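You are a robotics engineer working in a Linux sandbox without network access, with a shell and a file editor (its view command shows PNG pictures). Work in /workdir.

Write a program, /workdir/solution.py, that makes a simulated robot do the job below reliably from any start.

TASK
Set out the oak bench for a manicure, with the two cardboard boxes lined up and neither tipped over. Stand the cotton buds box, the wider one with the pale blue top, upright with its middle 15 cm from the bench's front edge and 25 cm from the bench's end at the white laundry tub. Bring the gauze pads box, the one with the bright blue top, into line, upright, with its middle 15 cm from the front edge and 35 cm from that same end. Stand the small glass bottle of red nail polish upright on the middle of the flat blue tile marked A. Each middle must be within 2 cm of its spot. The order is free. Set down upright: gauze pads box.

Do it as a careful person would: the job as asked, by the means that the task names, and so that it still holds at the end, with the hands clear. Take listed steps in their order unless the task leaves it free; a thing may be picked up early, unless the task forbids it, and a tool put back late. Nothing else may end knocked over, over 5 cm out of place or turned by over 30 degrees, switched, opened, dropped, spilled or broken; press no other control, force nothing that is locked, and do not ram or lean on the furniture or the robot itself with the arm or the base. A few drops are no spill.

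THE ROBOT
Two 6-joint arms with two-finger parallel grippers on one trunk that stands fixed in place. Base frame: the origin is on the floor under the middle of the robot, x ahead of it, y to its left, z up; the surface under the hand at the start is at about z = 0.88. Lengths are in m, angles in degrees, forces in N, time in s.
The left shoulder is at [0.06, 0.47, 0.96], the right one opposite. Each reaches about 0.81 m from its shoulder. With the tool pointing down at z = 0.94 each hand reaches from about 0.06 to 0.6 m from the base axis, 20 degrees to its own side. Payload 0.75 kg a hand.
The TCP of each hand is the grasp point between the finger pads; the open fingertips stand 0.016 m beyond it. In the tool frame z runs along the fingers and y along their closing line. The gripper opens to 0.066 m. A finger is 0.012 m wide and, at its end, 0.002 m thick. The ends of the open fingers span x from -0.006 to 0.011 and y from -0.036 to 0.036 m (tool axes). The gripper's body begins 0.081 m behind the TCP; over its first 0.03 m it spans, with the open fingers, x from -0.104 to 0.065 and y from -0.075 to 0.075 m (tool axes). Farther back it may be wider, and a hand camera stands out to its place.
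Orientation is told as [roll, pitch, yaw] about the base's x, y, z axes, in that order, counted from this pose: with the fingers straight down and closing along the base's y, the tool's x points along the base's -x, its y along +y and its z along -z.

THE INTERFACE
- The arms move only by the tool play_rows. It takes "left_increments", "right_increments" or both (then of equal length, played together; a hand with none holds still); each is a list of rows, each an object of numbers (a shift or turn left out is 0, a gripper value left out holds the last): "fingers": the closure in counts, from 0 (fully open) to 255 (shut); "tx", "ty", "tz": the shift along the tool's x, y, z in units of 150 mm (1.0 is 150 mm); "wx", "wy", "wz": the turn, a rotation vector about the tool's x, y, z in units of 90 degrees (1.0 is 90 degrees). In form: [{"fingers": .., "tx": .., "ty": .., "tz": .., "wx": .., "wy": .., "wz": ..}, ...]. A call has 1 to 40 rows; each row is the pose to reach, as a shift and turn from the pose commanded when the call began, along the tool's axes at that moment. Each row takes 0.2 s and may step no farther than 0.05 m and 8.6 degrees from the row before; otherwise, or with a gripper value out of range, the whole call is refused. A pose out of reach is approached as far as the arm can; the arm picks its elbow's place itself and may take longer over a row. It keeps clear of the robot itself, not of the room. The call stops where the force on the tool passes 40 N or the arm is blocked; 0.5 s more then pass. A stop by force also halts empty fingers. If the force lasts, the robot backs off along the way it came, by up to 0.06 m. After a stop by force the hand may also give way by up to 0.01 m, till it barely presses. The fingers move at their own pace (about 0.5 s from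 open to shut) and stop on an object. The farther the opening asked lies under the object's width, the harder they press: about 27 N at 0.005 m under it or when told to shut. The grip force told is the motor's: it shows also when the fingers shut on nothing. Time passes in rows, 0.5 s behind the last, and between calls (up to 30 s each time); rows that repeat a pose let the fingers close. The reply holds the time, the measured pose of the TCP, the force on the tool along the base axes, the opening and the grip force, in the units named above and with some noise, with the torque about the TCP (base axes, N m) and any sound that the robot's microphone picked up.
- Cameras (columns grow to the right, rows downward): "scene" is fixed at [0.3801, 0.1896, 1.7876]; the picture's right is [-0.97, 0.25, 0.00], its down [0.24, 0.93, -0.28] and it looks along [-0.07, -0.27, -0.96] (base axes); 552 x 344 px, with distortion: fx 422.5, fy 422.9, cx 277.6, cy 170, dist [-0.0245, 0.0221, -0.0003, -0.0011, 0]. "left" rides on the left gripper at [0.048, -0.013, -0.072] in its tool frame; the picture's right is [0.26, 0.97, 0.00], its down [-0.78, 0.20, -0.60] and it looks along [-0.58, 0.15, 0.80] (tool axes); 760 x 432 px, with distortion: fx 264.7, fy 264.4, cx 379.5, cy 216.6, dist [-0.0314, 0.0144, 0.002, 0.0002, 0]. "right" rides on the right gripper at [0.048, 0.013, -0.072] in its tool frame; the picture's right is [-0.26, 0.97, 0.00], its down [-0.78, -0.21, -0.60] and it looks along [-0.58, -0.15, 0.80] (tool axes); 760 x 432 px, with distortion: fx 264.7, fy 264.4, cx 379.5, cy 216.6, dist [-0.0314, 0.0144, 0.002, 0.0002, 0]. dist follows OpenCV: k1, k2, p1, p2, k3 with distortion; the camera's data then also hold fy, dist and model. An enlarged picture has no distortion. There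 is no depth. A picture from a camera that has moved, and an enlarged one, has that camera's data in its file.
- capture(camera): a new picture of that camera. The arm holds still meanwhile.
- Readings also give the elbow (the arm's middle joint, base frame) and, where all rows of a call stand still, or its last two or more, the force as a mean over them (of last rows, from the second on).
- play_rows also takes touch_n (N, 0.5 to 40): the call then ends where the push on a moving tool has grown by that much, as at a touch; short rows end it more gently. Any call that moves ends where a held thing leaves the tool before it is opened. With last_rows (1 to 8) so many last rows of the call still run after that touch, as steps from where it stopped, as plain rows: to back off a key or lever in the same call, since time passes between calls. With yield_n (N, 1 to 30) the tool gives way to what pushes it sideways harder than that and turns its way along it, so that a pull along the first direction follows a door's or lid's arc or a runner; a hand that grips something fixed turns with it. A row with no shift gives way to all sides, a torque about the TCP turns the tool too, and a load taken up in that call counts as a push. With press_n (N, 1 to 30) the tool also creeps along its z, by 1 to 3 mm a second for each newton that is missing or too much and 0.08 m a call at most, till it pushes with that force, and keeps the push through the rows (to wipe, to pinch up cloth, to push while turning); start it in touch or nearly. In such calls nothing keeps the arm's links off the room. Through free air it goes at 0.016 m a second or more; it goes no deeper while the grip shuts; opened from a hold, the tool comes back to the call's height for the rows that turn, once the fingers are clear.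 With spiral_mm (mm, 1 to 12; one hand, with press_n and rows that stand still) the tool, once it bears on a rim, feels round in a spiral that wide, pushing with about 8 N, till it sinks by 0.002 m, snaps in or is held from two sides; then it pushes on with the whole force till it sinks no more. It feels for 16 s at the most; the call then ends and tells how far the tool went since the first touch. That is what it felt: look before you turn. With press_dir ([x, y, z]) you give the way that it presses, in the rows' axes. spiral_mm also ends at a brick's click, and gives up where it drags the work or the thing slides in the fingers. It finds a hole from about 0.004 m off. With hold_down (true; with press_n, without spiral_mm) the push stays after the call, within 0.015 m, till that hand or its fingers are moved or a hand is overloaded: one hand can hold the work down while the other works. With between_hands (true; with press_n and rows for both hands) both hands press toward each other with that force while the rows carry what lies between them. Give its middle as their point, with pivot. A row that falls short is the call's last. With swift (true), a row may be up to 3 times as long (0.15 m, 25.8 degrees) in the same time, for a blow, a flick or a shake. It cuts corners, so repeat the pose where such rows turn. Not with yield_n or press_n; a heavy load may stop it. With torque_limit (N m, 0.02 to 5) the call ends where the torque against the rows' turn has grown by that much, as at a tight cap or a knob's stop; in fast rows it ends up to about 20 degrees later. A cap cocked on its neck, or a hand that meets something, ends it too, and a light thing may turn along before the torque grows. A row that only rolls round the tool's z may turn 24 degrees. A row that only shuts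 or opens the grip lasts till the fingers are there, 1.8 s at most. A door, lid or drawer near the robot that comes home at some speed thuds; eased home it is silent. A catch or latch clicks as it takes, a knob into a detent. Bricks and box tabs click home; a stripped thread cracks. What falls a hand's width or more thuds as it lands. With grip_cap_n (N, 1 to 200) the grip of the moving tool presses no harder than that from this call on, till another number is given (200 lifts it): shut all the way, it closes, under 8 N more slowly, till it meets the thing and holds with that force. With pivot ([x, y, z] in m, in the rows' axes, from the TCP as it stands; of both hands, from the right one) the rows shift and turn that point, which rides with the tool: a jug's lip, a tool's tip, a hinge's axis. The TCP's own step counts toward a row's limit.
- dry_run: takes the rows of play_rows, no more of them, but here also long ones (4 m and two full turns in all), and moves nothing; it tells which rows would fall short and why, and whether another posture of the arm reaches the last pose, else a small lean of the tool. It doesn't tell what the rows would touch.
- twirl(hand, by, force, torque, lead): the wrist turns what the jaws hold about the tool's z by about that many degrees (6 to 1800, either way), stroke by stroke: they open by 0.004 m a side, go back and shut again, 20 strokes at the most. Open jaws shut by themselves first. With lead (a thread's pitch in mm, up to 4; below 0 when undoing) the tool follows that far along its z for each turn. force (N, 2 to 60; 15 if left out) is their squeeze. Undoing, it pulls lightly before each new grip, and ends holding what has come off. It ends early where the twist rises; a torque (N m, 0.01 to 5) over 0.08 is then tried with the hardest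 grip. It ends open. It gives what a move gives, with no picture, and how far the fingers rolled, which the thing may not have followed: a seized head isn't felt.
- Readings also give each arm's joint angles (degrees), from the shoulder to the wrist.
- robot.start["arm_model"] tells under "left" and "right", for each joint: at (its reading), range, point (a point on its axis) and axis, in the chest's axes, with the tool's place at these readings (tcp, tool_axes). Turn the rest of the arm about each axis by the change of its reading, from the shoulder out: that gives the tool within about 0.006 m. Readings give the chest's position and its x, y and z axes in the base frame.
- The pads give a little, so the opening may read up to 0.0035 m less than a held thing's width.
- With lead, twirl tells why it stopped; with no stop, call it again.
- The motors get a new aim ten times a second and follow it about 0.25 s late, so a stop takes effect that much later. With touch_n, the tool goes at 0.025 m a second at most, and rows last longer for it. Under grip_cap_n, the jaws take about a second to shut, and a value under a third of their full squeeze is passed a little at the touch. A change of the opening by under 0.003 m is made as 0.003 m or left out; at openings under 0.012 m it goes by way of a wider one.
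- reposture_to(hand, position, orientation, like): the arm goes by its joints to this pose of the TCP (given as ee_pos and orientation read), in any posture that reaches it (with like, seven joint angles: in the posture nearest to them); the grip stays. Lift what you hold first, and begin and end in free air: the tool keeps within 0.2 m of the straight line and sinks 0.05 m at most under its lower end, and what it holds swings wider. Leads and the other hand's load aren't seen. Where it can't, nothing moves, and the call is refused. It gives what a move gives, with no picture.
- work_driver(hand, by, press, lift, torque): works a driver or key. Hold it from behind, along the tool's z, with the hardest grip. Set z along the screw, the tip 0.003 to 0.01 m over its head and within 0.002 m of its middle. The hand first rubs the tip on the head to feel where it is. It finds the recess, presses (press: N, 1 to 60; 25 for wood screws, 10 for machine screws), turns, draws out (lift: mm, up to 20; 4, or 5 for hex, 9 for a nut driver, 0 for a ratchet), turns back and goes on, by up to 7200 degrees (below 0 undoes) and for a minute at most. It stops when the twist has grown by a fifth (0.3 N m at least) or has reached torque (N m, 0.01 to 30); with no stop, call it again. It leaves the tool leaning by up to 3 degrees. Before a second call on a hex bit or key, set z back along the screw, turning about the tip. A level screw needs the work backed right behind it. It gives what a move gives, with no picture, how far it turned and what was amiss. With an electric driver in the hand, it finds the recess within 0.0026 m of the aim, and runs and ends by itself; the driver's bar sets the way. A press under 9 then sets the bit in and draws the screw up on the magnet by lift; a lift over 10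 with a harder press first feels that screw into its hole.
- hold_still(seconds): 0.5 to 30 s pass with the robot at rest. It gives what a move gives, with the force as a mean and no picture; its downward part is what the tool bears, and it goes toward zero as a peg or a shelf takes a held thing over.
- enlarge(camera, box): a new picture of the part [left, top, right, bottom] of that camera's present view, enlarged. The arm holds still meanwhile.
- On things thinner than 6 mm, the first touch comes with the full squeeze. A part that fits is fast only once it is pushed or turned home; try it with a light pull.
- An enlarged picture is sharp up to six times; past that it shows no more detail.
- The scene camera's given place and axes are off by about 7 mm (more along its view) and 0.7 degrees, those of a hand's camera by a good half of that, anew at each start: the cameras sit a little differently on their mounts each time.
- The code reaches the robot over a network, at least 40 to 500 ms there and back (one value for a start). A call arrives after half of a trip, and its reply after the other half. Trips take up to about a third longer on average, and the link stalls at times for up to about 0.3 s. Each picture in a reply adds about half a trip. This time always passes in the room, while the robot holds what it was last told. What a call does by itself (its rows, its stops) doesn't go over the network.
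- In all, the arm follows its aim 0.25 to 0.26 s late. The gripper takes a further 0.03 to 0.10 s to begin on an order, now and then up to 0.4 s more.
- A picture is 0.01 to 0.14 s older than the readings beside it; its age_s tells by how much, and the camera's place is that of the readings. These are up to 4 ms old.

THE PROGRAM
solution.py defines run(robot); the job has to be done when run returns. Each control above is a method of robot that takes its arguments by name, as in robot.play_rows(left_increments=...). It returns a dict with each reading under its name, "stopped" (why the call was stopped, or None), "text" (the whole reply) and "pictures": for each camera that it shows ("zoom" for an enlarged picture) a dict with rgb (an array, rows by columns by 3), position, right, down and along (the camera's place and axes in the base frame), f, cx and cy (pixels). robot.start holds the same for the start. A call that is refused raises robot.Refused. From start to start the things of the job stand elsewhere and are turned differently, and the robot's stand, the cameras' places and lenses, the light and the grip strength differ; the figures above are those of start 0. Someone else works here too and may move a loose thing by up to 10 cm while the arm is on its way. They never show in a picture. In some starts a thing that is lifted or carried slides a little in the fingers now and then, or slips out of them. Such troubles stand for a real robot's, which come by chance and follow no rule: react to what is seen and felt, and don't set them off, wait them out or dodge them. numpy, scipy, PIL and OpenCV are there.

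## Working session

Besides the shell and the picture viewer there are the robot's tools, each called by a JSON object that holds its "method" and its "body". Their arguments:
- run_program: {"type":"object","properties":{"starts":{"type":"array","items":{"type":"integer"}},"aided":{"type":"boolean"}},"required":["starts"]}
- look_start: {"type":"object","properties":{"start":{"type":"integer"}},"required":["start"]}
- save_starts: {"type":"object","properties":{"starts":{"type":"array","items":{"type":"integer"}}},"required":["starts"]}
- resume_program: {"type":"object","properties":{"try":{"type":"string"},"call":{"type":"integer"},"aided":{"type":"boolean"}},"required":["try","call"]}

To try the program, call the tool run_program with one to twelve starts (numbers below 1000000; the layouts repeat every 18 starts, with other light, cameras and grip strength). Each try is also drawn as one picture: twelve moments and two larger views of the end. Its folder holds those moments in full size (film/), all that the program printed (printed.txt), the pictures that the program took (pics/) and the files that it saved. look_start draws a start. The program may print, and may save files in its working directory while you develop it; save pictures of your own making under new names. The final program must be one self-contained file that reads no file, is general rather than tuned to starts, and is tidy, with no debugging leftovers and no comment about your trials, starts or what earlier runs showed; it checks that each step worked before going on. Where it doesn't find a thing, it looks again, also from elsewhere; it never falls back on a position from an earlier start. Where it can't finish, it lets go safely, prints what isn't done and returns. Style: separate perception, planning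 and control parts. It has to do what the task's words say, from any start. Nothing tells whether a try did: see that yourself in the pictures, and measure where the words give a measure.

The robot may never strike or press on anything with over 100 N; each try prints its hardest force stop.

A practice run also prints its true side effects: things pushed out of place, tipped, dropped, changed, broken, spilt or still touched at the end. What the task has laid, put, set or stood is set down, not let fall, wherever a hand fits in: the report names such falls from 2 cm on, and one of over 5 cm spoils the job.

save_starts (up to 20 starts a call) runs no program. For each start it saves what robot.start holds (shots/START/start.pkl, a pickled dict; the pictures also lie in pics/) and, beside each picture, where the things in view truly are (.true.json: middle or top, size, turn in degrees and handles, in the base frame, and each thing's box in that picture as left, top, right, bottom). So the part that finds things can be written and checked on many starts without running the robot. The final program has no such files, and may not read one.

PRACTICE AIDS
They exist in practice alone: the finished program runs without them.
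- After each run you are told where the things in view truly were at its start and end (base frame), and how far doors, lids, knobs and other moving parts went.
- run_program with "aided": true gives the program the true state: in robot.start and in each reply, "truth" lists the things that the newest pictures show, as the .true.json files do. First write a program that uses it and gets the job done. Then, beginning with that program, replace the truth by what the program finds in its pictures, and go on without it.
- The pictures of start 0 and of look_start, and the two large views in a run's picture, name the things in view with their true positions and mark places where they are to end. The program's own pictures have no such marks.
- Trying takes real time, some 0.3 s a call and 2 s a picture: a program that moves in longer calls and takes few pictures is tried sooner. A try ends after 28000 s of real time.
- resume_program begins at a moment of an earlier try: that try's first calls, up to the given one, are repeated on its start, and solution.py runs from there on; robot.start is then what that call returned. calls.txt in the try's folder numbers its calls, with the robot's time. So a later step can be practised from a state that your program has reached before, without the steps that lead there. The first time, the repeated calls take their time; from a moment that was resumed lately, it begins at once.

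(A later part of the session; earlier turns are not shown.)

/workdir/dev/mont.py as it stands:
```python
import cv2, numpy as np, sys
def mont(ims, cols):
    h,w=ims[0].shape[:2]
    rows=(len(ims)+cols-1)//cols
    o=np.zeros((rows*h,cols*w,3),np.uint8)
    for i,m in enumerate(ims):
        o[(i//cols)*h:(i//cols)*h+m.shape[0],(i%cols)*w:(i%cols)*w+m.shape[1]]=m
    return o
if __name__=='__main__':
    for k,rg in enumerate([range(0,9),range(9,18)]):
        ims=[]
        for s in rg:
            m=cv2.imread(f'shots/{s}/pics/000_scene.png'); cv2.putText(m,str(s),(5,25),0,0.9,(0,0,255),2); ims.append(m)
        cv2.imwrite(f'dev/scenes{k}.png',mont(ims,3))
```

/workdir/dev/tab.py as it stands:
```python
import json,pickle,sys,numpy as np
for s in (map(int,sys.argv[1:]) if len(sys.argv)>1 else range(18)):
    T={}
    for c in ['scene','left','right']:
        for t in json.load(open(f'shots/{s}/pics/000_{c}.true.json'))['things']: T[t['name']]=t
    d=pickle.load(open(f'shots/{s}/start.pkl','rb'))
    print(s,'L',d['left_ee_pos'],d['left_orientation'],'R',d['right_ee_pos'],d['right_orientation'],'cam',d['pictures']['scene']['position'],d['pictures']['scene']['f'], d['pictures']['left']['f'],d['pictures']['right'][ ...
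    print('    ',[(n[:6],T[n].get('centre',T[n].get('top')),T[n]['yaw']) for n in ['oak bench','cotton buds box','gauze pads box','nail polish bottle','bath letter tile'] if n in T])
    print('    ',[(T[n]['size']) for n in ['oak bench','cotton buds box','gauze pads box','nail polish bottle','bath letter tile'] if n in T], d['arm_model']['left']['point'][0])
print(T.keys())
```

View /workdir/dev/lefts.png

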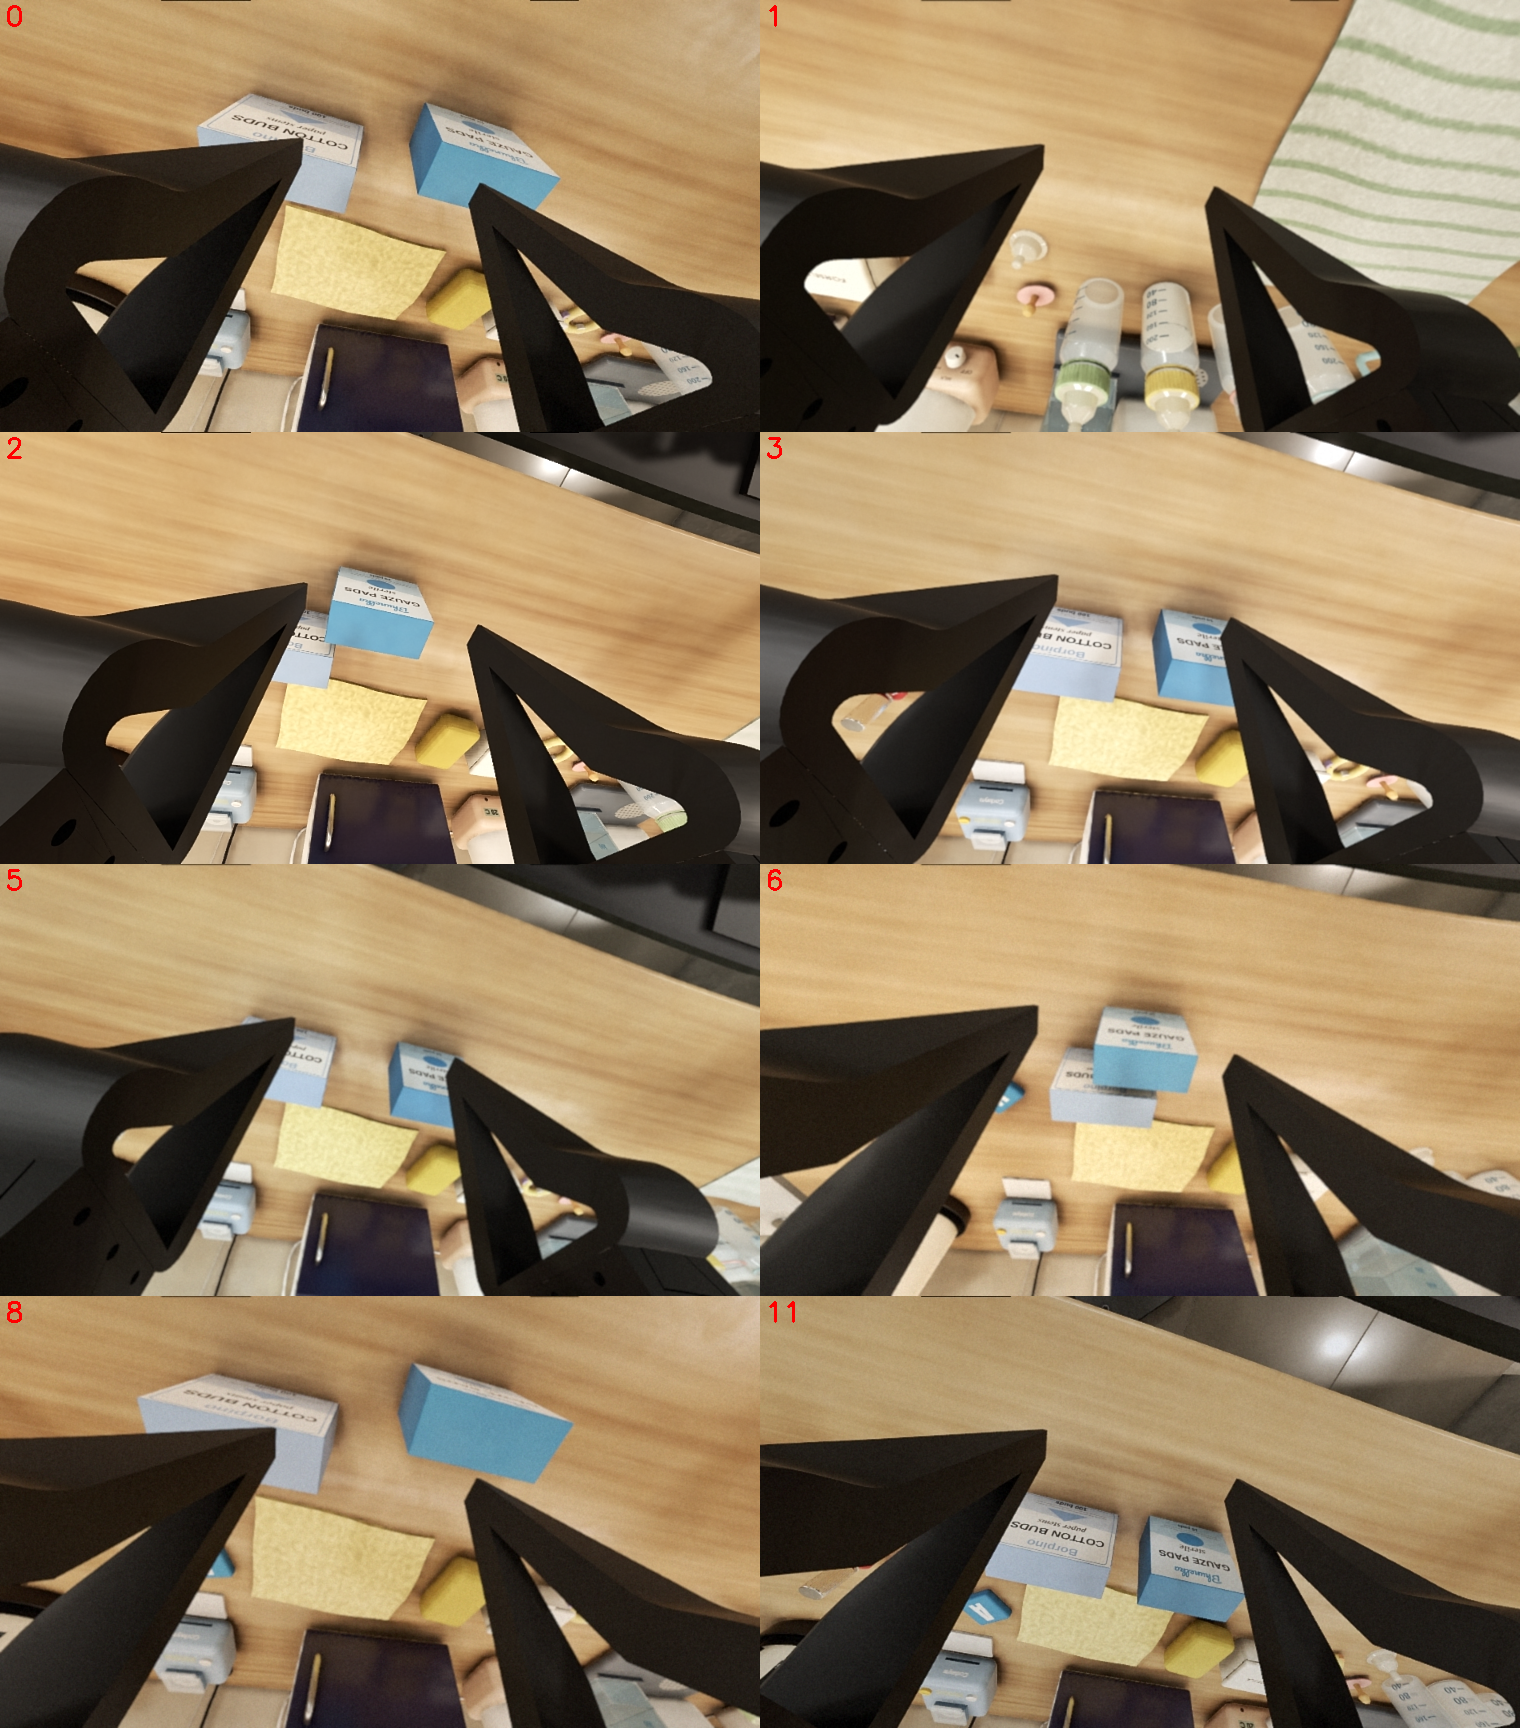

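View /workdir/dev/rights.png

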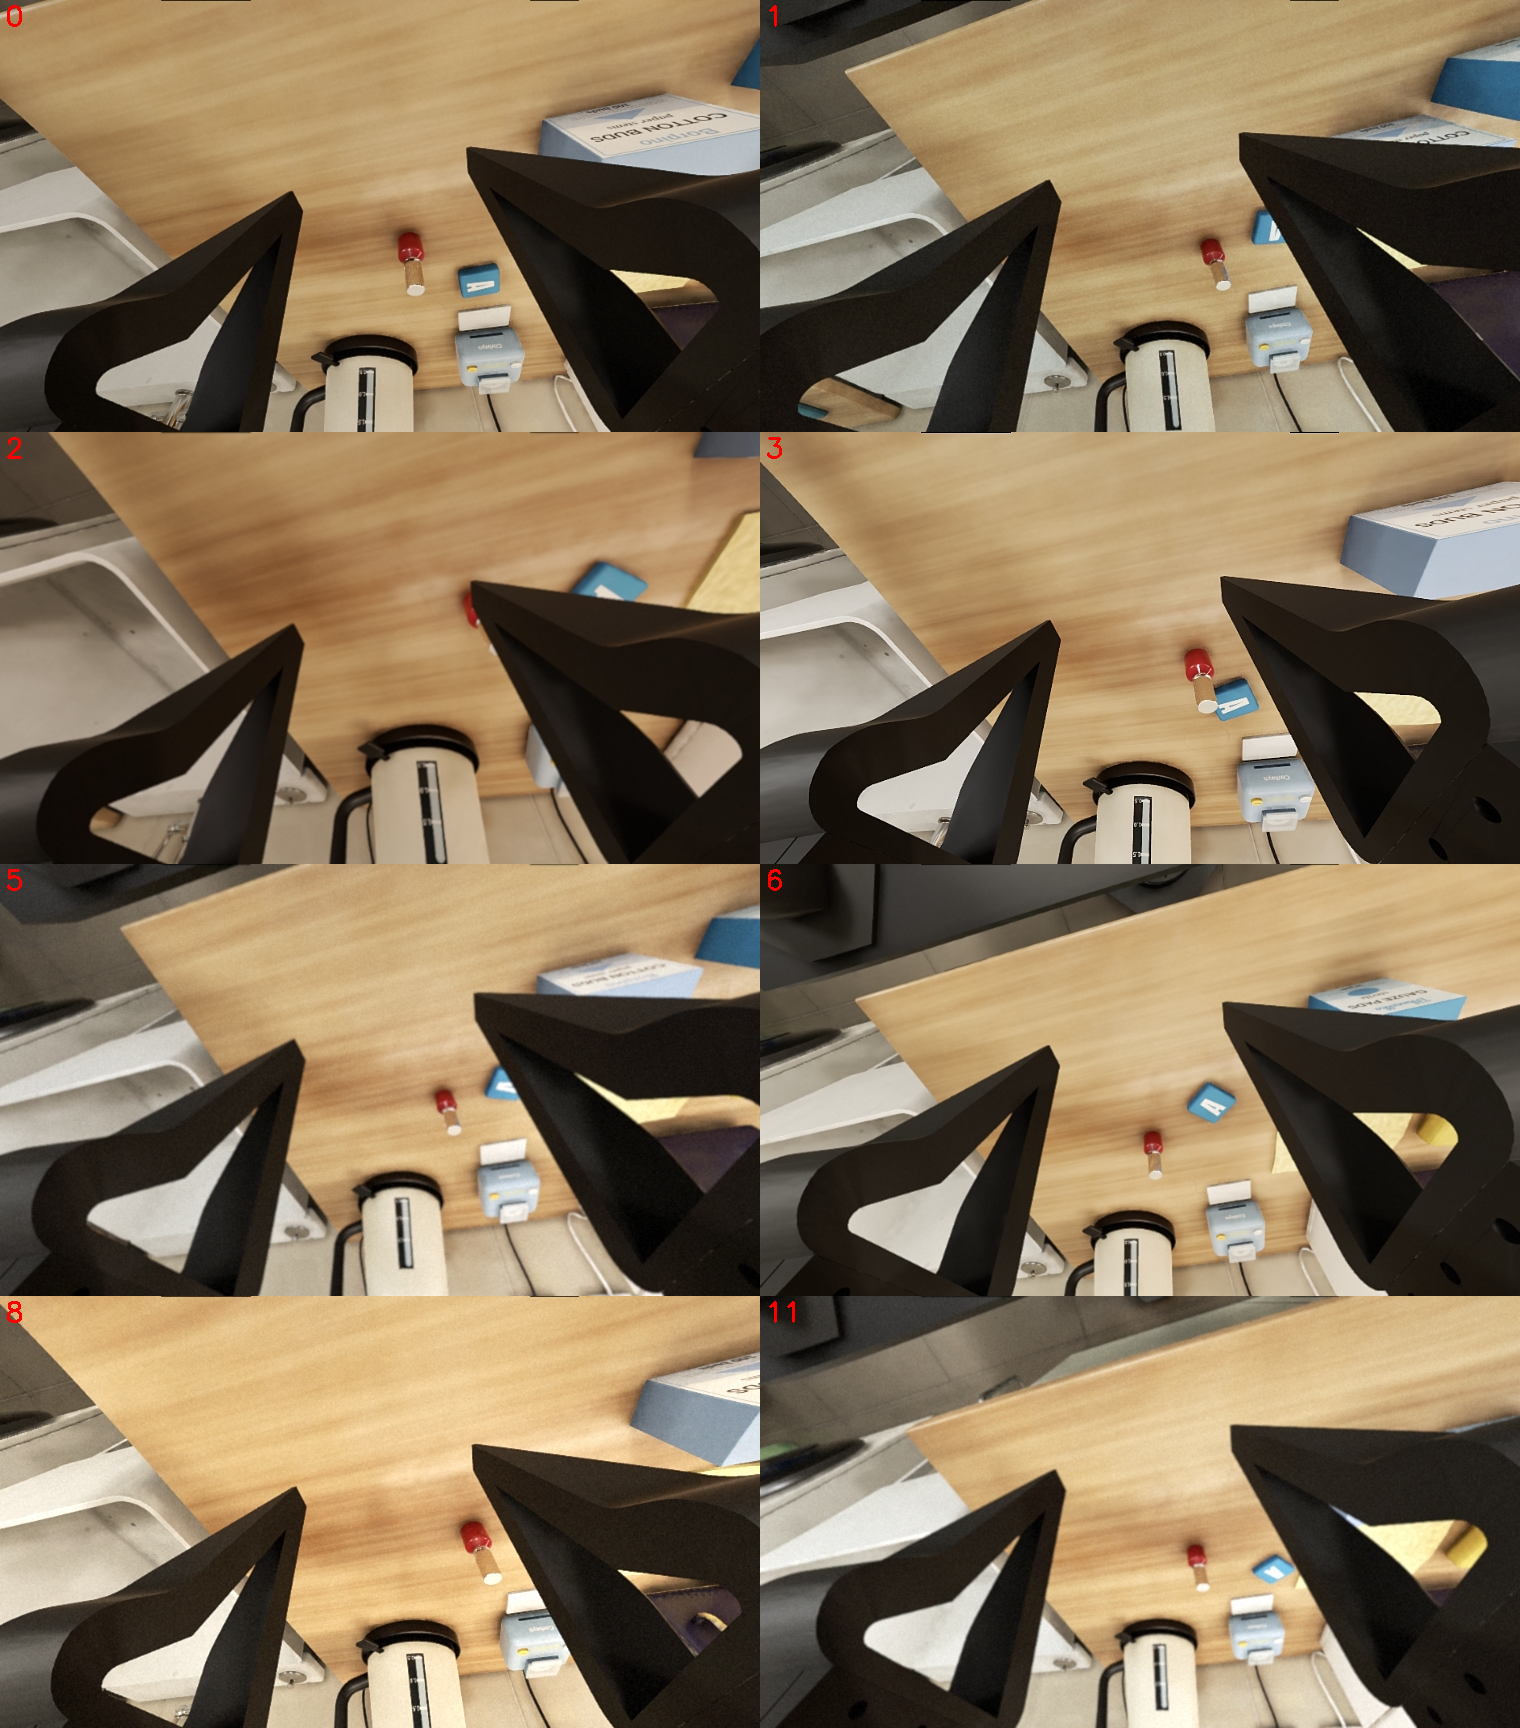

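```bash
cd /workdir; cat > dev/geo.py <<'E'
import numpy as np, cv2, json, pickle
from scipy.spatial.transform import Rotation as Rot
R0=np.diag([-1.,1.,-1.])
def rpy2R(o): return Rot.from_euler('xyz',o,degrees=True).as_matrix()@R0
def R2rpy(R): return Rot.from_matrix(R@R0).as_euler('xyz',degrees=True)
def camRK(p):
    R=np.array([p['right'],p['down'],p['along']],float); U,_,V=np.linalg.svd(R); R=U@V
    K=np.array([[p['f'],0,p['cx']],[0,p.get('fy',p['f']),p['cy']],[0,0,1.]])
    return R,np.array(p['position'],float),K,np.array(p.get('dist',np.zeros(5)),float)
def proj(p,X):
    R,c,K,d=camRK(p); X=np.atleast_2d(np.array(X,float))
    return cv2.projectPoints((X-c)@R.T,np.zeros(3),np.zeros(3),K,d)[0][:,0]
def rays(p,uv):
    R,c,K,d=camRK(p); uv=np.atleast_2d(np.array(uv,float))
    n=cv2.undistortPoints(uv[:,None],K,d)[:,0]
    return np.c_[n,np.ones(len(n))]@R
def hit(p,uv,z):
    r=rays(p,uv); c=np.array(p['position']); return c+r*((z-c[2])/r[:,2])[:,None]
def truth(s):
    T={}
    for c in ['scene','left','right']:
        for t in json.load(open(f'/workdir/shots/{s}/pics/000_{c}.true.json'))['things']: T[t['name']]=t
    return T
def start(s): return pickle.load(open(f'/workdir/shots/{s}/start.pkl','rb'))
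E
python3 - <<'E'
import sys; sys.path.insert(0,'dev')
from geo import *
from mont import mont
ims=[]
for s in range(18):
    d=start(s); p=d['pictures']['scene']
    xs=np.arange(0.1,0.9,0.003); ys=np.arange(-0.65,0.5,0.003)
    X,Y=np.meshgrid(xs,ys,indexing='ij')
    uv=proj(p,np.c_[X.ravel(),Y.ravel(),np.full(X.size,0.88)]).reshape(*X.shape,2).astype(np.float32)
    m=cv2.remap(p['rgb'][...,::-1].copy(),uv[...,0],uv[...,1],cv2.INTER_LINEAR)
    for x in [0.21]: cv2.line(m,(0,int((x-0.1)/0.003)),(30,int((x-0.1)/0.003)),(0,255,0),1)
    for y in [-0.51,-0.46,-0.41,-0.36,-0.31]: cv2.line(m,(int((y+0.65)/0.003),0),(int((y+0.65)/0.003),30),(0,255,0),1)
    cv2.putText(m,str(s),(5,255),0,0.9,(0,0,255),2)
    ims.append(m)
    for c in ['left','right']:
        q=d['pictures'][c]; R=rpy2R(d[c+'_orientation'])
        if s in (0,5,6): print(s,c,R.T@(q['position']-np.array(d[c+'_ee_pos'])), R.T@q['along'],R.T@q['right'],q['f'],q['cx'],q['cy'],q['dist'])
cv2.imwrite('dev/ortho.png',mont(ims,4))
E
```

```text
0 left [ 0.04819381 -0.01286031 -0.07070381] [-0.57631089  0.14989613  0.80330989] [0.25406362 0.96723311 0.00190224] 264.7 379.5 216.6 [-0.0314  0.0144  0.002   0.0002  0.    ]
0 right [ 0.04725375  0.0124654  -0.07136061] [-0.57554684 -0.156591    0.80261425] [-0.2580514   0.96615305  0.00345384] 264.7 379.5 216.6 [-0.0314  0.0144  0.002   0.0002  0.    ]
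5 left [ 0.0444434  -0.01221372 -0.06559969] [-0.5759045   0.15239809  0.80313549] [ 2.55557758e-01  9.66755504e-01 -2.38408997e-04] 264.7 379.5 216.6 [-0.0314  0.0144  0.002   0.0002  0.    ]
5 right [ 0.04868011  0.01230819 -0.07182733] [-0.57633479 -0.15449652  0.80251593] [-2.57634821e-01  9.66170078e-01  9.42711842e-04] 264.7 379.5 216.6 [-0.0314  0.0144  0.002   0.0002  0.    ]
6 left [ 0.04857139 -0.01254324 -0.07079786] [-0.57732115  0.15290774  0.80203427] [2.56461905e-01 9.66503727e-01 3.11223698e-04] 264.7 379.5 216.6 [-0.0314  0.0144  0.002   0.0002  0.    ]
6 right [ 0.0487499   0.01323657 -0.07148826] [-0.57661895 -0.1536047   0.80244433] [-2.56347710e-01  9.66614872e-01  7.35779582e-04] 264.7 379.5 216.6 [-0.0314  0.0144  0.002   0.0002  0.    ]
```

View /workdir/dev/ortho.png

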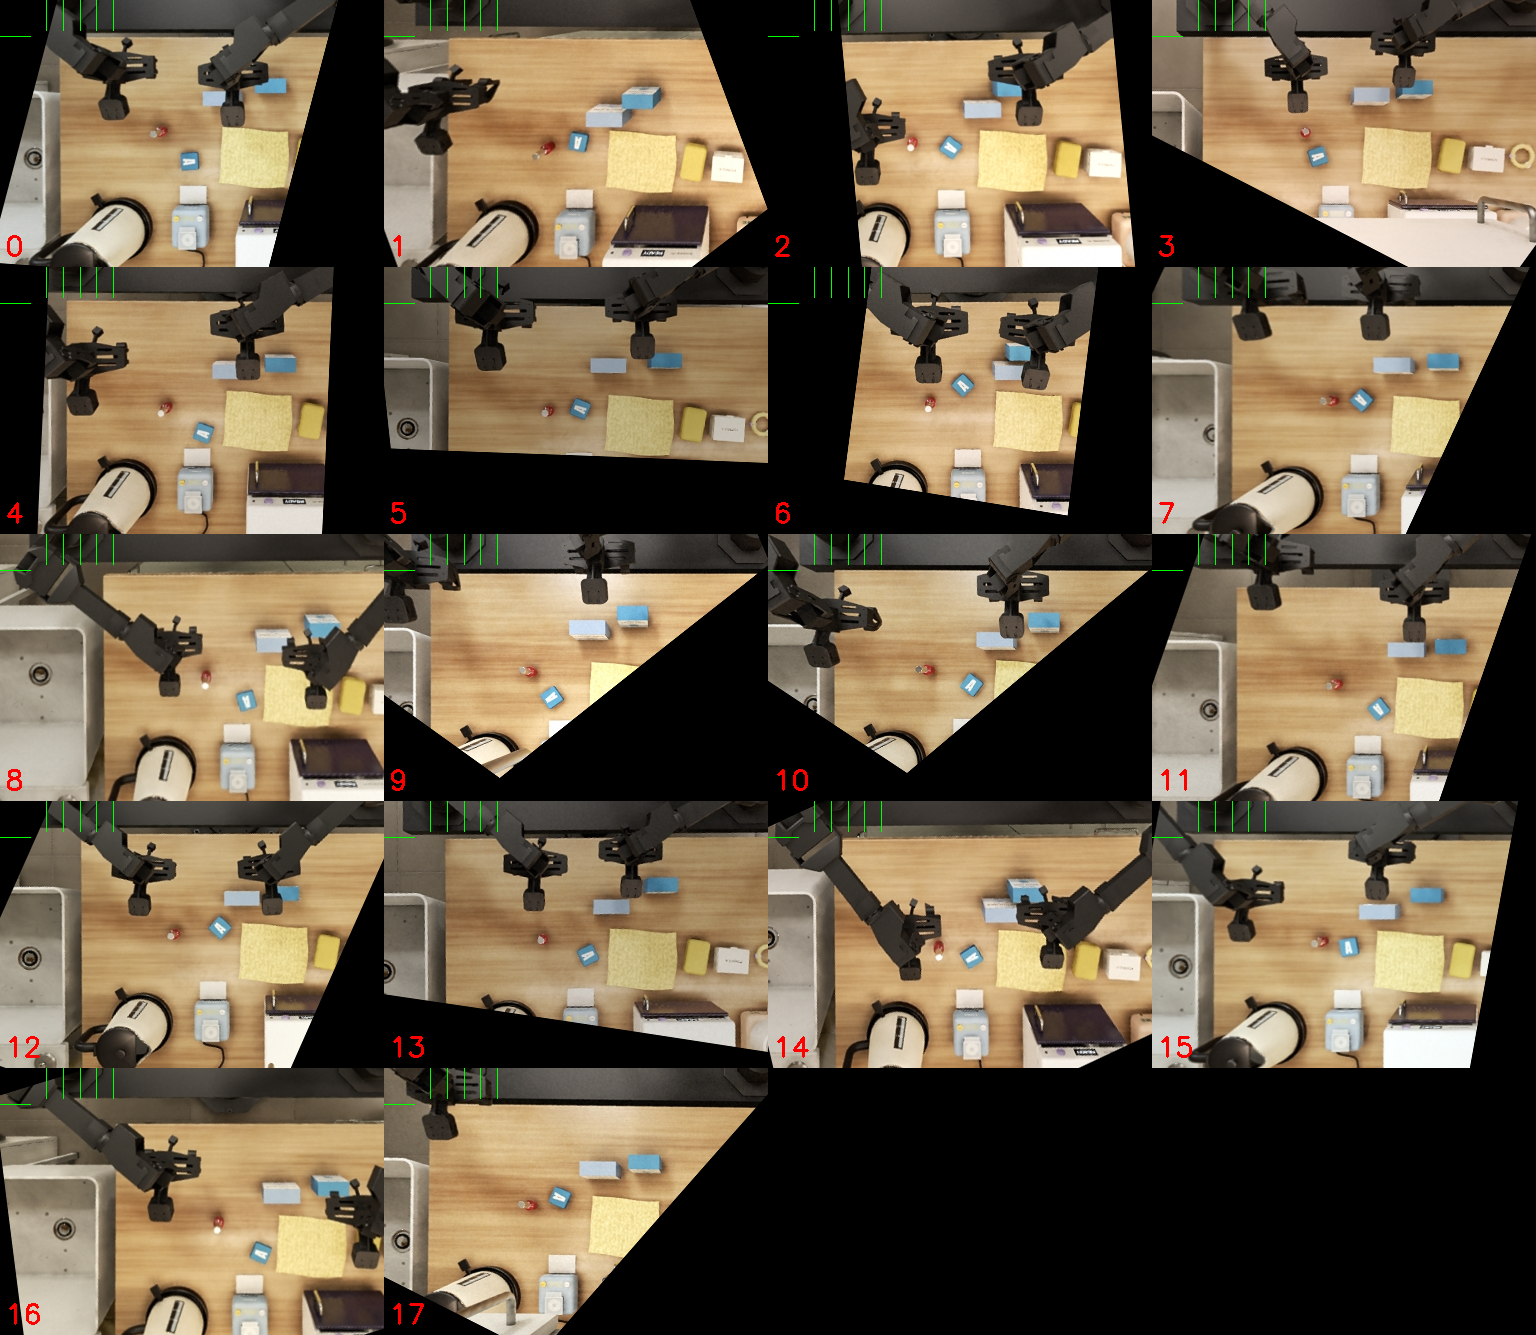

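{"method": "save_starts", "body": {"starts": [18,19,20,21,22,23,24,25,26,27,28,29,30,31,32,33,34,35]}}

```text
shots/18: start.pkl, pics/000_scene.true.json, pics/000_right.true.json, pics/000_left.true.json
shots/19: start.pkl, pics/000_scene.true.json, pics/000_right.true.json, pics/000_left.true.json
shots/20: start.pkl, pics/000_scene.true.json, pics/000_right.true.json, pics/000_left.true.json
shots/21: start.pkl, pics/000_scene.true.json, pics/000_right.true.json, pics/000_left.true.json
shots/22: start.pkl, pics/000_scene.true.json, pics/000_right.true.json, pics/000_left.true.json
shots/23: start.pkl, pics/000_scene.true.json, pics/000_right.true.json, pics/000_left.true.json
shots/24: start.pkl, pics/000_scene.true.json, pics/000_right.true.json, pics/000_left.true.json
shots/25: start.pkl, pics/000_scene.true.json, pics/000_right.true.json, pics/000_left.true.json
shots/26: start.pkl, pics/000_scene.true.json, pics/000_right.true.json, pics/000_left.true.json
shots/27: start.pkl, pics/000_scene.true.json, pics/000_right.true.json, pics/000_left.true.json
shots/28: start.pkl, pics/000_scene.true.json, pics/000_right.true.json, pics/000_left.true.json
shots/29: start.pkl, pics/000_scene.true.json, pics/000_right.true.json, pics/000_left.true.json
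shots/30: start.pkl, pics/000_scene.true.json, pics/000_right.true.json, pics/000_left.true.json
shots/31: start.pkl, pics/000_scene.true.json, pics/000_right.true.json, pics/000_left.true.json
shots/32: start.pkl, pics/000_scene.true.json, pics/000_right.true.json, pics/000_left.true.json
shots/33: start.pkl, pics/000_scene.true.json, pics/000_right.true.json, pics/000_left.true.json
shots/34: start.pkl, pics/000_scene.true.json, pics/000_right.true.json, pics/000_left.true.json
shots/35: start.pkl, pics/000_scene.true.json, pics/000_right.true.json, pics/000_left.true.json
```

```bash
cd /workdir; python3 dev/tab.py 18 19 20 24 29 34 | cut -c1-220; python3 - <<'E'
import sys; sys.path.insert(0,'dev')
from geo import *
from mont import mont
ims=[]
for s in range(18,36):
    d=start(s); p=d['pictures']['scene']
    xs=np.arange(0.1,0.9,0.003); ys=np.arange(-0.65,0.5,0.003)
    X,Y=np.meshgrid(xs,ys,indexing='ij')
    uv=proj(p,np.c_[X.ravel(),Y.ravel(),np.full(X.size,0.88)]).reshape(*X.shape,2).astype(np.float32)
    m=cv2.remap(p['rgb'][...,::-1].copy(),uv[...,0],uv[...,1],cv2.INTER_LINEAR)
    cv2.putText(m,str(s),(5,255),0,0.9,(0,0,255),2)
    ims.append(m)
cv2.imwrite('dev/ortho.png',mont(ims,4))
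E
```

```text
18 L [0.3562, 0.6815, 1.0328] [-1.2, 1.7, 0.0] R [0.2955, -0.1957, 1.1065] [-0.3, 0.3, 0.1] cam [-0.1039  0.3905  2.241 ] 450.4 264.7 264.7 [-0.0001, 0.0002, 0.96]
     [('oak be', [0.55, 0.45, 0.88], -90.0), ('cotton', [0.393, 0.038, 0.92], -90.0), ('gauze ', [0.358, 0.174, 0.922], -90.0), ('nail p', [0.491, -0.15, 0.915], -90.0), ('bath l', [0.581, -0.069, 0.887], 3.0)]
     [[1.72, 0.62], [0.1, 0.04, 0.08], [0.085, 0.04, 0.085], [0.03, 0.03, 0.07], [0.052, 0.052, 0.014]] [0.06, 0.47, -0.0481]
19 L [0.3315, 0.1251, 1.0462] [0.5, 0.4, 0.0] R [0.3039, -0.1822, 1.1204] [-0.4, 0.3, 0.1] cam [ 0.4873 -0.24    1.7198] 347.1 264.7 264.7 [-0.0001, 0.0001, 0.96]
     [('oak be', [0.55, 0.45, 0.88], -90.0), ('cotton', [0.423, 0.042, 0.92], -90.0), ('gauze ', [0.371, 0.135, 0.922], -90.0), ('nail p', [0.529, -0.15, 0.915], -90.0), ('bath l', [0.513, -0.063, 0.887], -100.0)]
     [[1.72, 0.62], [0.1, 0.04, 0.08], [0.085, 0.04, 0.085], [0.03, 0.03, 0.07], [0.052, 0.052, 0.014]] [0.06, 0.47, -0.048]
20 L [0.2878, 0.0329, 1.0442] [0.7, 0.5, -0.1] R [0.3314, -0.2553, 1.0794] [-0.4, 0.4, 0.0] cam [ 0.3768 -0.3294  1.7471] 411.3 264.7 264.7 [0.0001, 0.0002, 0.9601]
     [('oak be', [0.55, 0.4, 0.88], -90.0), ('cotton', [0.41, -0.022, 0.92], -90.0), ('gauze ', [0.352, 0.06, 0.922], -90.0), ('nail p', [0.51, -0.222, 0.915], -90.0), ('bath l', [0.528, -0.11, 0.887], -36.0)]
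     [[1.72, 0.62], [0.1, 0.04, 0.08], [0.085, 0.04, 0.085], [0.03, 0.03, 0.07], [0.052, 0.052, 0.014]] [0.06, 0.47, -0.0481]
24 L [0.3401, 0.0981, 1.0456] [0.6, 0.4, -0.1] R [0.3003, -0.1882, 1.1233] [-0.4, 0.3, 0.1] cam [ 0.351  -0.2592  1.7274] 392.2 264.7 264.7 [0.0001, -0.0001, 0.96]
     [('oak be', [0.55, 0.45, 0.88], -90.0), ('cotton', [0.409, 0.066, 0.92], -90.0), ('gauze ', [0.355, 0.098, 0.922], -90.0), ('nail p', [0.51, -0.17, 0.915], -90.0), ('bath l', [0.46, -0.073, 0.887], 135.0)]
     [[1.72, 0.62], [0.1, 0.04, 0.08], [0.085, 0.04, 0.085], [0.03, 0.03, 0.07], [0.052, 0.052, 0.014]] [0.06, 0.47, -0.048]
29 L [0.3223, 0.7233, 1.0712] [-1.3, 1.6, 0.0] R [0.2674, -0.1117, 1.0783] [-0.4, 0.4, 0.0] cam [0.5327 0.4266 1.9851] 450.4 264.7 264.7 [-0.0, -0.0002, 0.96]
     [('cotton', [0.448, 0.115, 0.92], -90.0), ('gauze ', [0.439, 0.238, 0.922], -90.0), ('nail p', [0.55, -0.1, 0.915], -90.0), ('bath l', [0.625, 0.024, 0.887], -52.0)]
     [[0.1, 0.04, 0.08], [0.085, 0.04, 0.085], [0.03, 0.03, 0.07], [0.052, 0.052, 0.014]] [0.06, 0.47, -0.0481]
34 L [0.2973, 0.1936, 1.1212] [0.5, 0.4, 0.0] R [0.2849, -0.0537, 1.0447] [-0.7, 0.3, 0.0] cam [0.5967 0.3425 1.7854] 408.5 264.7 264.7 [0.0001, -0.0001, 0.96]
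     [('cotton', [0.454, 0.177, 0.92], -90.0), ('gauze ', [0.433, 0.316, 0.922], -90.0), ('nail p', [0.548, 0.0, 0.915], -90.0), ('bath l', [0.639, 0.123, 0.887], 157.0)]
     [[0.1, 0.04, 0.08], [0.085, 0.04, 0.085], [0.03, 0.03, 0.07], [0.052, 0.052, 0.014]] [0.06, 0.47, -0.048]
dict_keys(['cotton buds box', 'gauze pads box', 'nail polish bottle', 'bath letter tile', 'lid', 'baby bib'])
```

View /workdir/dev/ortho.png

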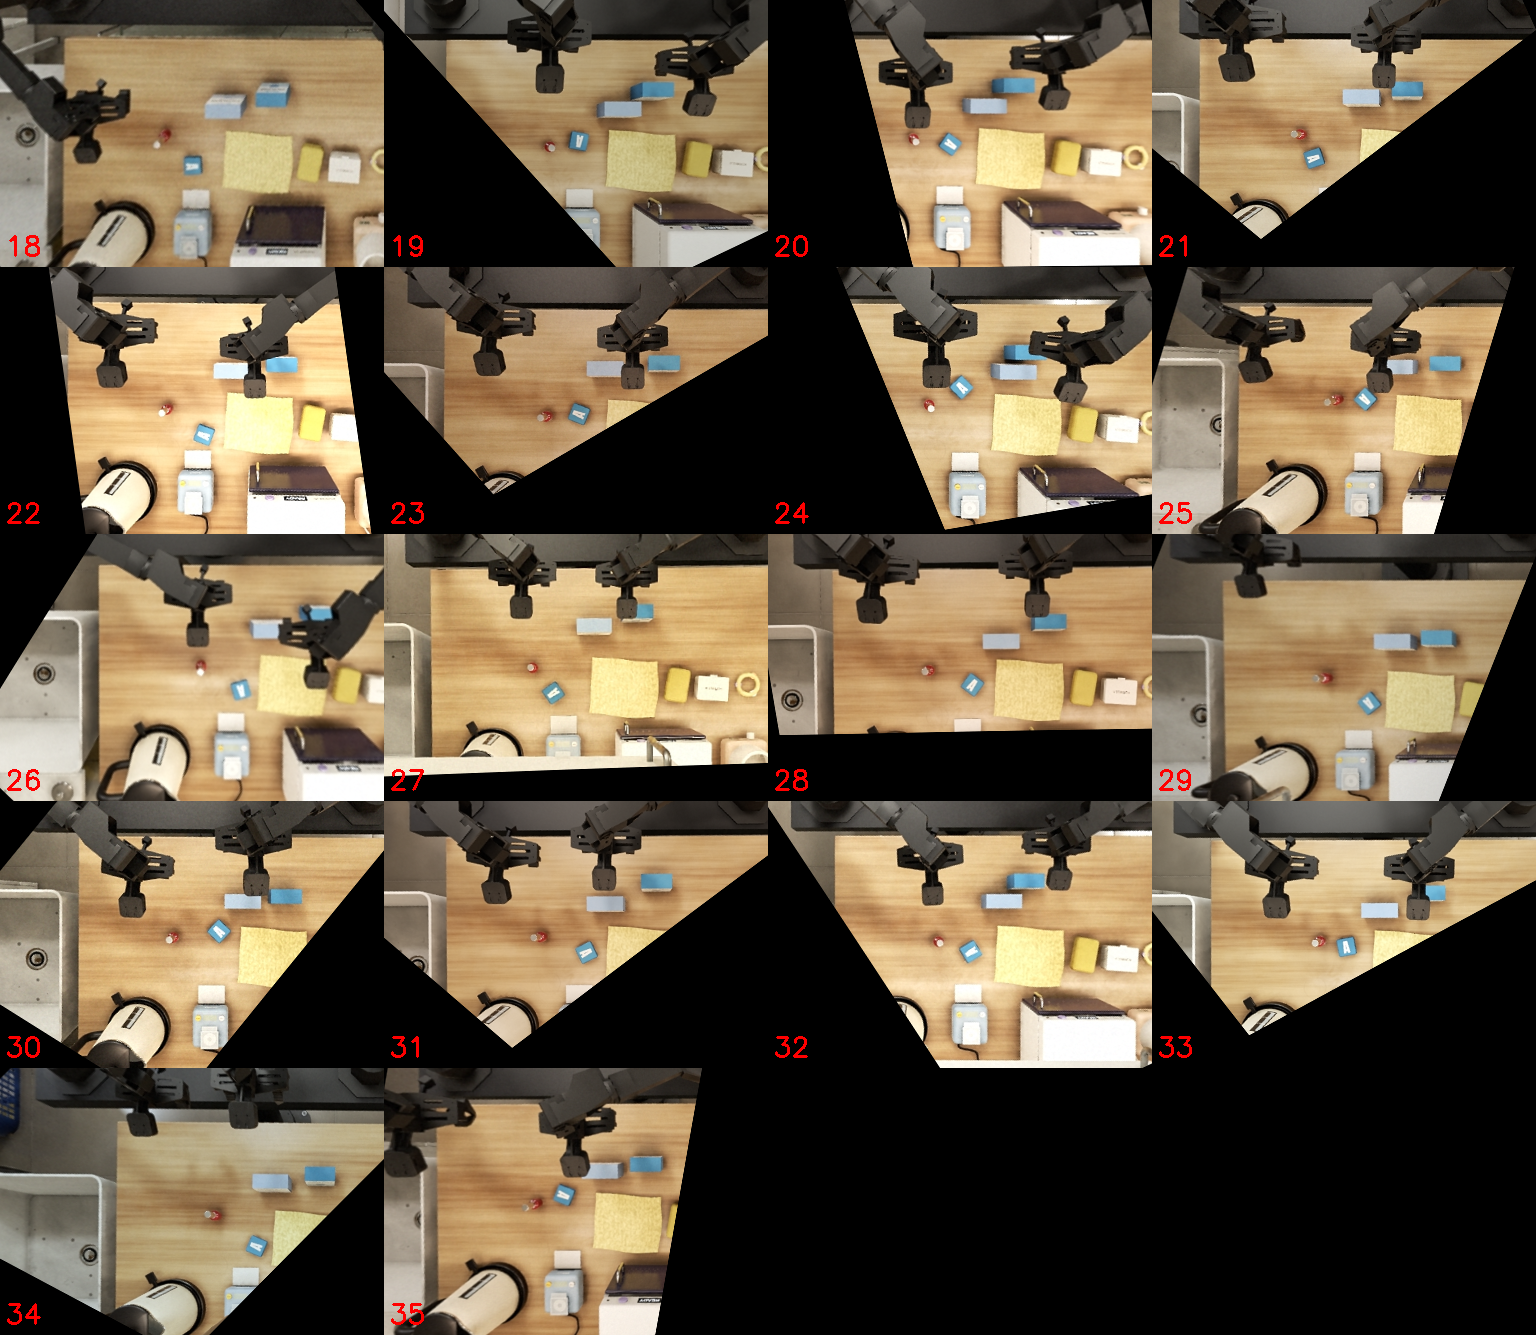

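```bash
cd /workdir
cat > dev/base.py <<'E'
import numpy as np, cv2, pickle
from scipy.spatial.transform import Rotation as Rot
R0=np.diag([-1.,1.,-1.])
def rpy2R(o): return Rot.from_euler('xyz',o,degrees=True).as_matrix()@R0
def R2rpy(R): return Rot.from_matrix(R@R0).as_euler('xyz',degrees=True)
def Rz(a): return Rot.from_euler('z',a,degrees=True).as_matrix()
def Ry(a): return Rot.from_euler('y',a,degrees=True).as_matrix()
def Rx(a): return Rot.from_euler('x',a,degrees=True).as_matrix()
LOG=[]
class Bot:
    def __init__(s,robot):
        s.r=robot; s.last=robot.start
        s.cmd={h:s.pose(h) for h in ('left','right')}
        LOG.append(('start',robot.start))
    def pose(s,h): return np.array(s.last[h+'_ee_pos']),rpy2R(s.last[h+'_orientation'])
    def move(s,h,p,R,step=0.03,turn=7,fingers=None,hold=1,tag='',**kw):
        p0,Rc=s.cmd[h]; p=np.array(p,float)
        d=Rc.T@(p-p0); w=Rot.from_matrix(Rc.T@R).as_rotvec(degrees=True)
        n=int(max(1,np.ceil(np.linalg.norm(d)/step),np.ceil(np.linalg.norm(w)/turn)))
        rows=[]
        for k in list(range(1,n+1))+[n]*hold:
            a=d*k/n/0.15; b=w*k/n/90
            r=dict(tx=a[0],ty=a[1],tz=a[2],wx=b[0],wy=b[1],wz=b[2])
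            r={k:float(v) for k,v in r.items()}
            if fingers is not None: r['fingers']=fingers
            rows.append(r)
        s.last=s.r.play_rows(**{h+'_increments':rows},**kw)
        s.cmd[h]=(p,R)
        q,Q=s.pose(h)
        print(tag,h,'t',s.last['t'],'cmd',p.round(4),'err',((q-p)*1000).round(1),Rot.from_matrix(Q@R.T).as_rotvec(degrees=True).round(1),'F',s.last[h+'_force'],'w',s.last[h+'_grip_width'],s.last[h+'_grasp_force'],s.last['stopped'],list(s.last['pictures']),s.last[h+'_joint angles'])
        LOG.append((tag,s.last))
        return s.last
    def cap(s,c,tag=''):
        r=s.r.capture(camera=c); LOG.append((tag,r)); s.last={**s.last,**r}; return r
    def truth(s,n):
        for tag,r in LOG[::-1]:
            t=r.get('truth')
            if t:
                for x in (t['things'] if isinstance(t,dict) else t):
                    if x['name']==n: return x
def save(): pickle.dump(LOG,open('log.pkl','wb'))
E
cat > dev/e1.py <<'E'
def run(robot):
    try: go(robot)
    finally: save()
def go(robot):
    b=Bot(robot)
    print(type(robot.start['truth']), str(robot.start['truth'])[:300])
    r=b.move('right',[0.3,-0.42,1.12],R0,tag='park')
    print(r['text'])
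    c=np.array(b.truth('cotton buds box')['centre'])
    b.move('left',[0.3,0.4,1.12],R0,tag='park')
    r=b.cap('scene','scene'); print(r['text'], r.keys())
    r=robot.enlarge(camera='scene',box=[130,100,330,320]); LOG.append(('zoom',r)); print(r['text']); print({k:(v if k!='rgb' else v.shape) for k,v in r['pictures']['zoom'].items()})
    R=Rz(-90)@R0
    b.move('left',[c[0],c[1]+0.06,1.08],R,tag='hi'); b.cap('left','hi')
    b.move('left',[c[0],c[1]+0.03,1.02],R,tag='mid'); b.cap('left','mid')
    b.move('left',[c[0],c[1],0.995],R,tag='low'); b.cap('left','low')
    for d in ([.003,0,0],[.006,0,0],[.009,0,0],[.006,0,0],[.003,0,0],[0,0,0],[0,0,0.003],[0,0,0.006],[0,0,0.009],[0,0,0.006],[0,0,0.003],[0,0,0]):
        b.move('left',np.array([c[0],c[1],0.995])+d,R,tag='small')
    b.move('left',[c[0],c[1],1.08],R,tag='up')
    b.move('left',[0.3,0.4,1.12],R0,tag='park')
    b.move('right',[0.25,-0.3,1.15],R0,tag='corner'); b.cap('right','corner')
    b.move('right',[0.35,-0.25,1.10],Rz(-90)@R0,tag='corner2'); b.cap('right','corner2')
E
cat dev/base.py dev/e1.py > solution.py
```

```text
(no output)
```

{"method": "run_program", "body": {"starts": [0], "aided": true}}

```text
start 0: the program ran to its end; ended at 41 s after 28 calls; force stops 0; side effects: none; picture: runs/004_start0/film.png
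truly, at the start (base frame, m): cotton buds box middle [0.393, 0.038, 0.92], turned -90.0 degrees; oak bench top [0.55, 0.45, 0.88], turned -90.0 degrees; gauze pads box middle [0.358, 0.174, 0.922], turned -90.0 degrees; nail polish bottle middle [0.491, -0.15, 0.915], turned -90.0 degrees; bath letter tile middle [0.581, -0.069, 0.887], turned 3.0 degrees; lid middle [0.491, -0.15, 0.937], turned -90.0 degrees; baby bib middle [0.572, 0.123, 0.881], its own corners [[0.48, 0.028, 0.881], [0.647, 0.017, 0.881], [0.66, 0.213, 0.881], [0.493, 0.224, 0.881]], 100% lying open; washing sponge middle [0.565, 0.28, 0.897]; ultraviolet sanitiser start button middle [0.704, 0.148, 1.073], slid to -0.0 (shut 0.0, open 0.002); ultraviolet sanitiser door middle [0.699, 0.208, 0.97], turned to 0.0 degrees (shut 0.0, open 110.0); tablet tin lid middle [0.575, 0.38, 0.919], turned to -0.0 degrees (shut 0.0, open 125.0); tablet tin middle [0.575, 0.38, 0.897], turned -94.0 degrees; kettle switch middle [0.683, -0.327, 0.918], turned to 0.0 degrees (shut 0.0, open 14.0); label printer print button middle [0.732, -0.093, 0.936], slid to -0.0 (shut 0.0, open 0.002); label printer power button middle [0.732, -0.027, 0.936], slid to -0.0 (shut 0.0, open 0.002)
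truly, at the end (base frame, m): cotton buds box middle [0.393, 0.038, 0.92], turned -90.0 degrees; gauze pads box middle [0.358, 0.174, 0.922], turned -90.0 degrees; nail polish bottle middle [0.491, -0.15, 0.915], turned -90.0 degrees; bath letter tile middle [0.581, -0.069, 0.887], turned 3.0 degrees; lid middle [0.491, -0.15, 0.937], turned -90.0 degrees; washing sponge middle [0.565, 0.28, 0.897]; kettle switch middle [0.683, -0.327, 0.918], turned to 0.0 degrees (shut 0.0, open 14.0); baby bib middle [0.572, 0.123, 0.881], its own corners [[0.48, 0.028, 0.881], [0.647, 0.017, 0.881], [0.66, 0.213, 0.881], [0.493, 0.224, 0.881]], 100% lying open; kettle lid middle [0.781, -0.275, 1.095], turned to -0.0 degrees (shut 0.0, open 82.0); label printer print button middle [0.732, -0.093, 0.936], slid to -0.0 (shut 0.0, open 0.002)
truly, parts that move: ultraviolet sanitiser start button slides from 0 (shut) to 2 (open) mm: -0 at the start, -0 to -0 on the way, -0 at the end; ultraviolet sanitiser door turns from 0 (shut) to 110 (open) degrees: 0 at the start, 0 to 0 on the way, 0 at the end; tablet tin lid turns from 0 (shut) to 125 (open) degrees: -0 at the start, -0 to -0 on the way, -0 at the end; kettle switch turns from 0 (shut) to 14 (open) degrees: 0 at the start, 0 to 0 on the way, 0 at the end; label printer print button slides from 0 (shut) to 2 (open) mm: -0 at the start, -0 to -0 on the way, -0 at the end; label printer power button slides from 0 (shut) to 2 (open) mm: -0 at the start, -0 to -0 on the way, -0 at the end; label tape cover turns from 0 (shut) to 105 (open) degrees: -0 at the start, -0 to -0 on the way, -0 at the end; kettle lid turns from 0 (shut) to 82 (open) degrees: -0 at the start, -0 to -0 on the way, -0 at the end
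066 0.1 None [] [52.3, 44.1, 0.0, 33.3, 0.1, 102.2, -37.8]
small left t 17.2 cmd [0.399 0.038 0.995] err [-1.5  0.1  4.6] [-0.3 -0.1  0. ] F [-6.1, 7.0, -0.4] w 0.066 0.1 None [] [52.0, 45.5, 0.0, 30.7, 0.1, 103.5, -38.1]
small left t 18.4 cmd [0.402 0.038 0.995] err [-1.6 -0.3  4.7] [-0.3 -0.1  0. ] F [-19.5, 24.3, -9.2] w 0.066 0.1 None [] [51.7, 46.7, 0.0, 28.5, 0.1, 104.5, -38.3]
small left t 19.6 cmd [0.399 0.038 0.995] err [ 1.1  0.3 -2.1] [0.1 0.2 0. ] F [10.2, -12.4, 7.9] w 0.066 0.0 None [] [51.7, 46.4, 0.0, 30.2, 0.1, 103.6, -38.3]
small left t 20.8 cmd [0.396 0.038 0.995] err [ 2.  -0.3 -6.5] [0.4 0.5 0. ] F [6.6, -8.0, 2.8] w 0.066 0.0 None [] [51.9, 46.3, 0.0, 31.3, 0.1, 103.1, -38.1]
small left t 22.0 cmd [0.393 0.038 0.995] err [  1.9  -0.5 -14.6] [1.2 1.  0. ] F [21.8, -26.0, 7.2] w 0.066 0.0 None [] [52.2, 46.1, 0.0, 33.3, 0.1, 102.2, -37.8]
small left t 23.2 cmd [0.393 0.038 0.998] err [  1.3   0.3 -17.1] [1.3 1.2 0. ] F [-3.2, 3.9, -7.5] w 0.066 0.0 None [] [52.2, 46.2, 0.0, 33.1, 0.1, 102.5, -37.8]
small left t 24.4 cmd [0.393 0.038 1.001] err [  1.6   0.2 -12.2] [1.  0.9 0. ] F [-6.7, 8.7, -9.0] w 0.066 0.1 None [] [52.2, 46.3, 0.0, 31.4, 0.1, 103.7, -37.8]
small left t 25.6 cmd [0.393 0.038 1.004] err [ 1.3 -0.2 -9.9] [0.7 0.7 0. ] F [-1.1, 2.8, -3.6] w 0.066 0.0 None [] [52.2, 46.3, 0.0, 30.2, 0.1, 104.5, -37.8]
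small left t 26.8 cmd [0.393 0.038 1.001] err [ 1.7 -0.2 -9.7] [0.7 0.7 0. ] F [16.9, -21.3, 7.2] w 0.066 0.0 None [] [52.2, 46.2, 0.0, 31.0, 0.1, 103.9, -37.8]
small left t 28.0 cmd [0.393 0.038 0.998] err [ 1.8 -1.1 -9.7] [0.8 0.7 0. ] F [17.1, -21.1, 7.2] w 0.066 0.0 None [] [52.2, 46.1, 0.0, 31.8, 0.1, 103.2, -37.8]
small left t 29.2 cmd [0.393 0.038 0.995] err [  1.7  -1.  -11.8] [0.9 0.9 0. ] F [19.6, -24.4, 7.5] w 0.066 0.0 None [] [52.2, 46.0, 0.0, 33.0, 0.1, 102.3, -37.8]
up left t 30.6 cmd [0.393 0.038 1.08 ] err [  0.6   0.5 -50. ] [-0.8 -0.5  0. ] F [-2.1, 3.1, 1.6] w 0.066 0.1 None [] [52.3, 50.4, 0.0, 15.1, 0.1, 113.6, -37.8]
park left t 34.4 cmd [0.3  0.4  1.12] err [  0.6  -1.4 -57.5] [-0.7  0.4 -0.4] F [12.3, -5.5, 3.6] w 0.066 0.1 None [] [15.9, -20.3, 0.0, 110.3, 0.8, 90.3, 15.5]
corner right t 36.4 cmd [ 0.25 -0.3   1.15] err [-2.9 -1.8 -0.1] [ 0.4 -0.3  0. ] F [-5.4, -6.2, -11.5] w 0.066 0.0 None [] [41.8, -18.2, 0.0, 91.5, 0.1, 106.2, 41.9]
corner2 right t 40.4 cmd [ 0.35 -0.25  1.1 ] err [-3.9 -2.6  2. ] [ 0.3 -0.1  0.5] F [-11.7, -7.1, -6.3] w 0.066 0.0 None [] [37.2, 0.3, 0.0, 81.6, 0.2, 97.8, 126.6]
```

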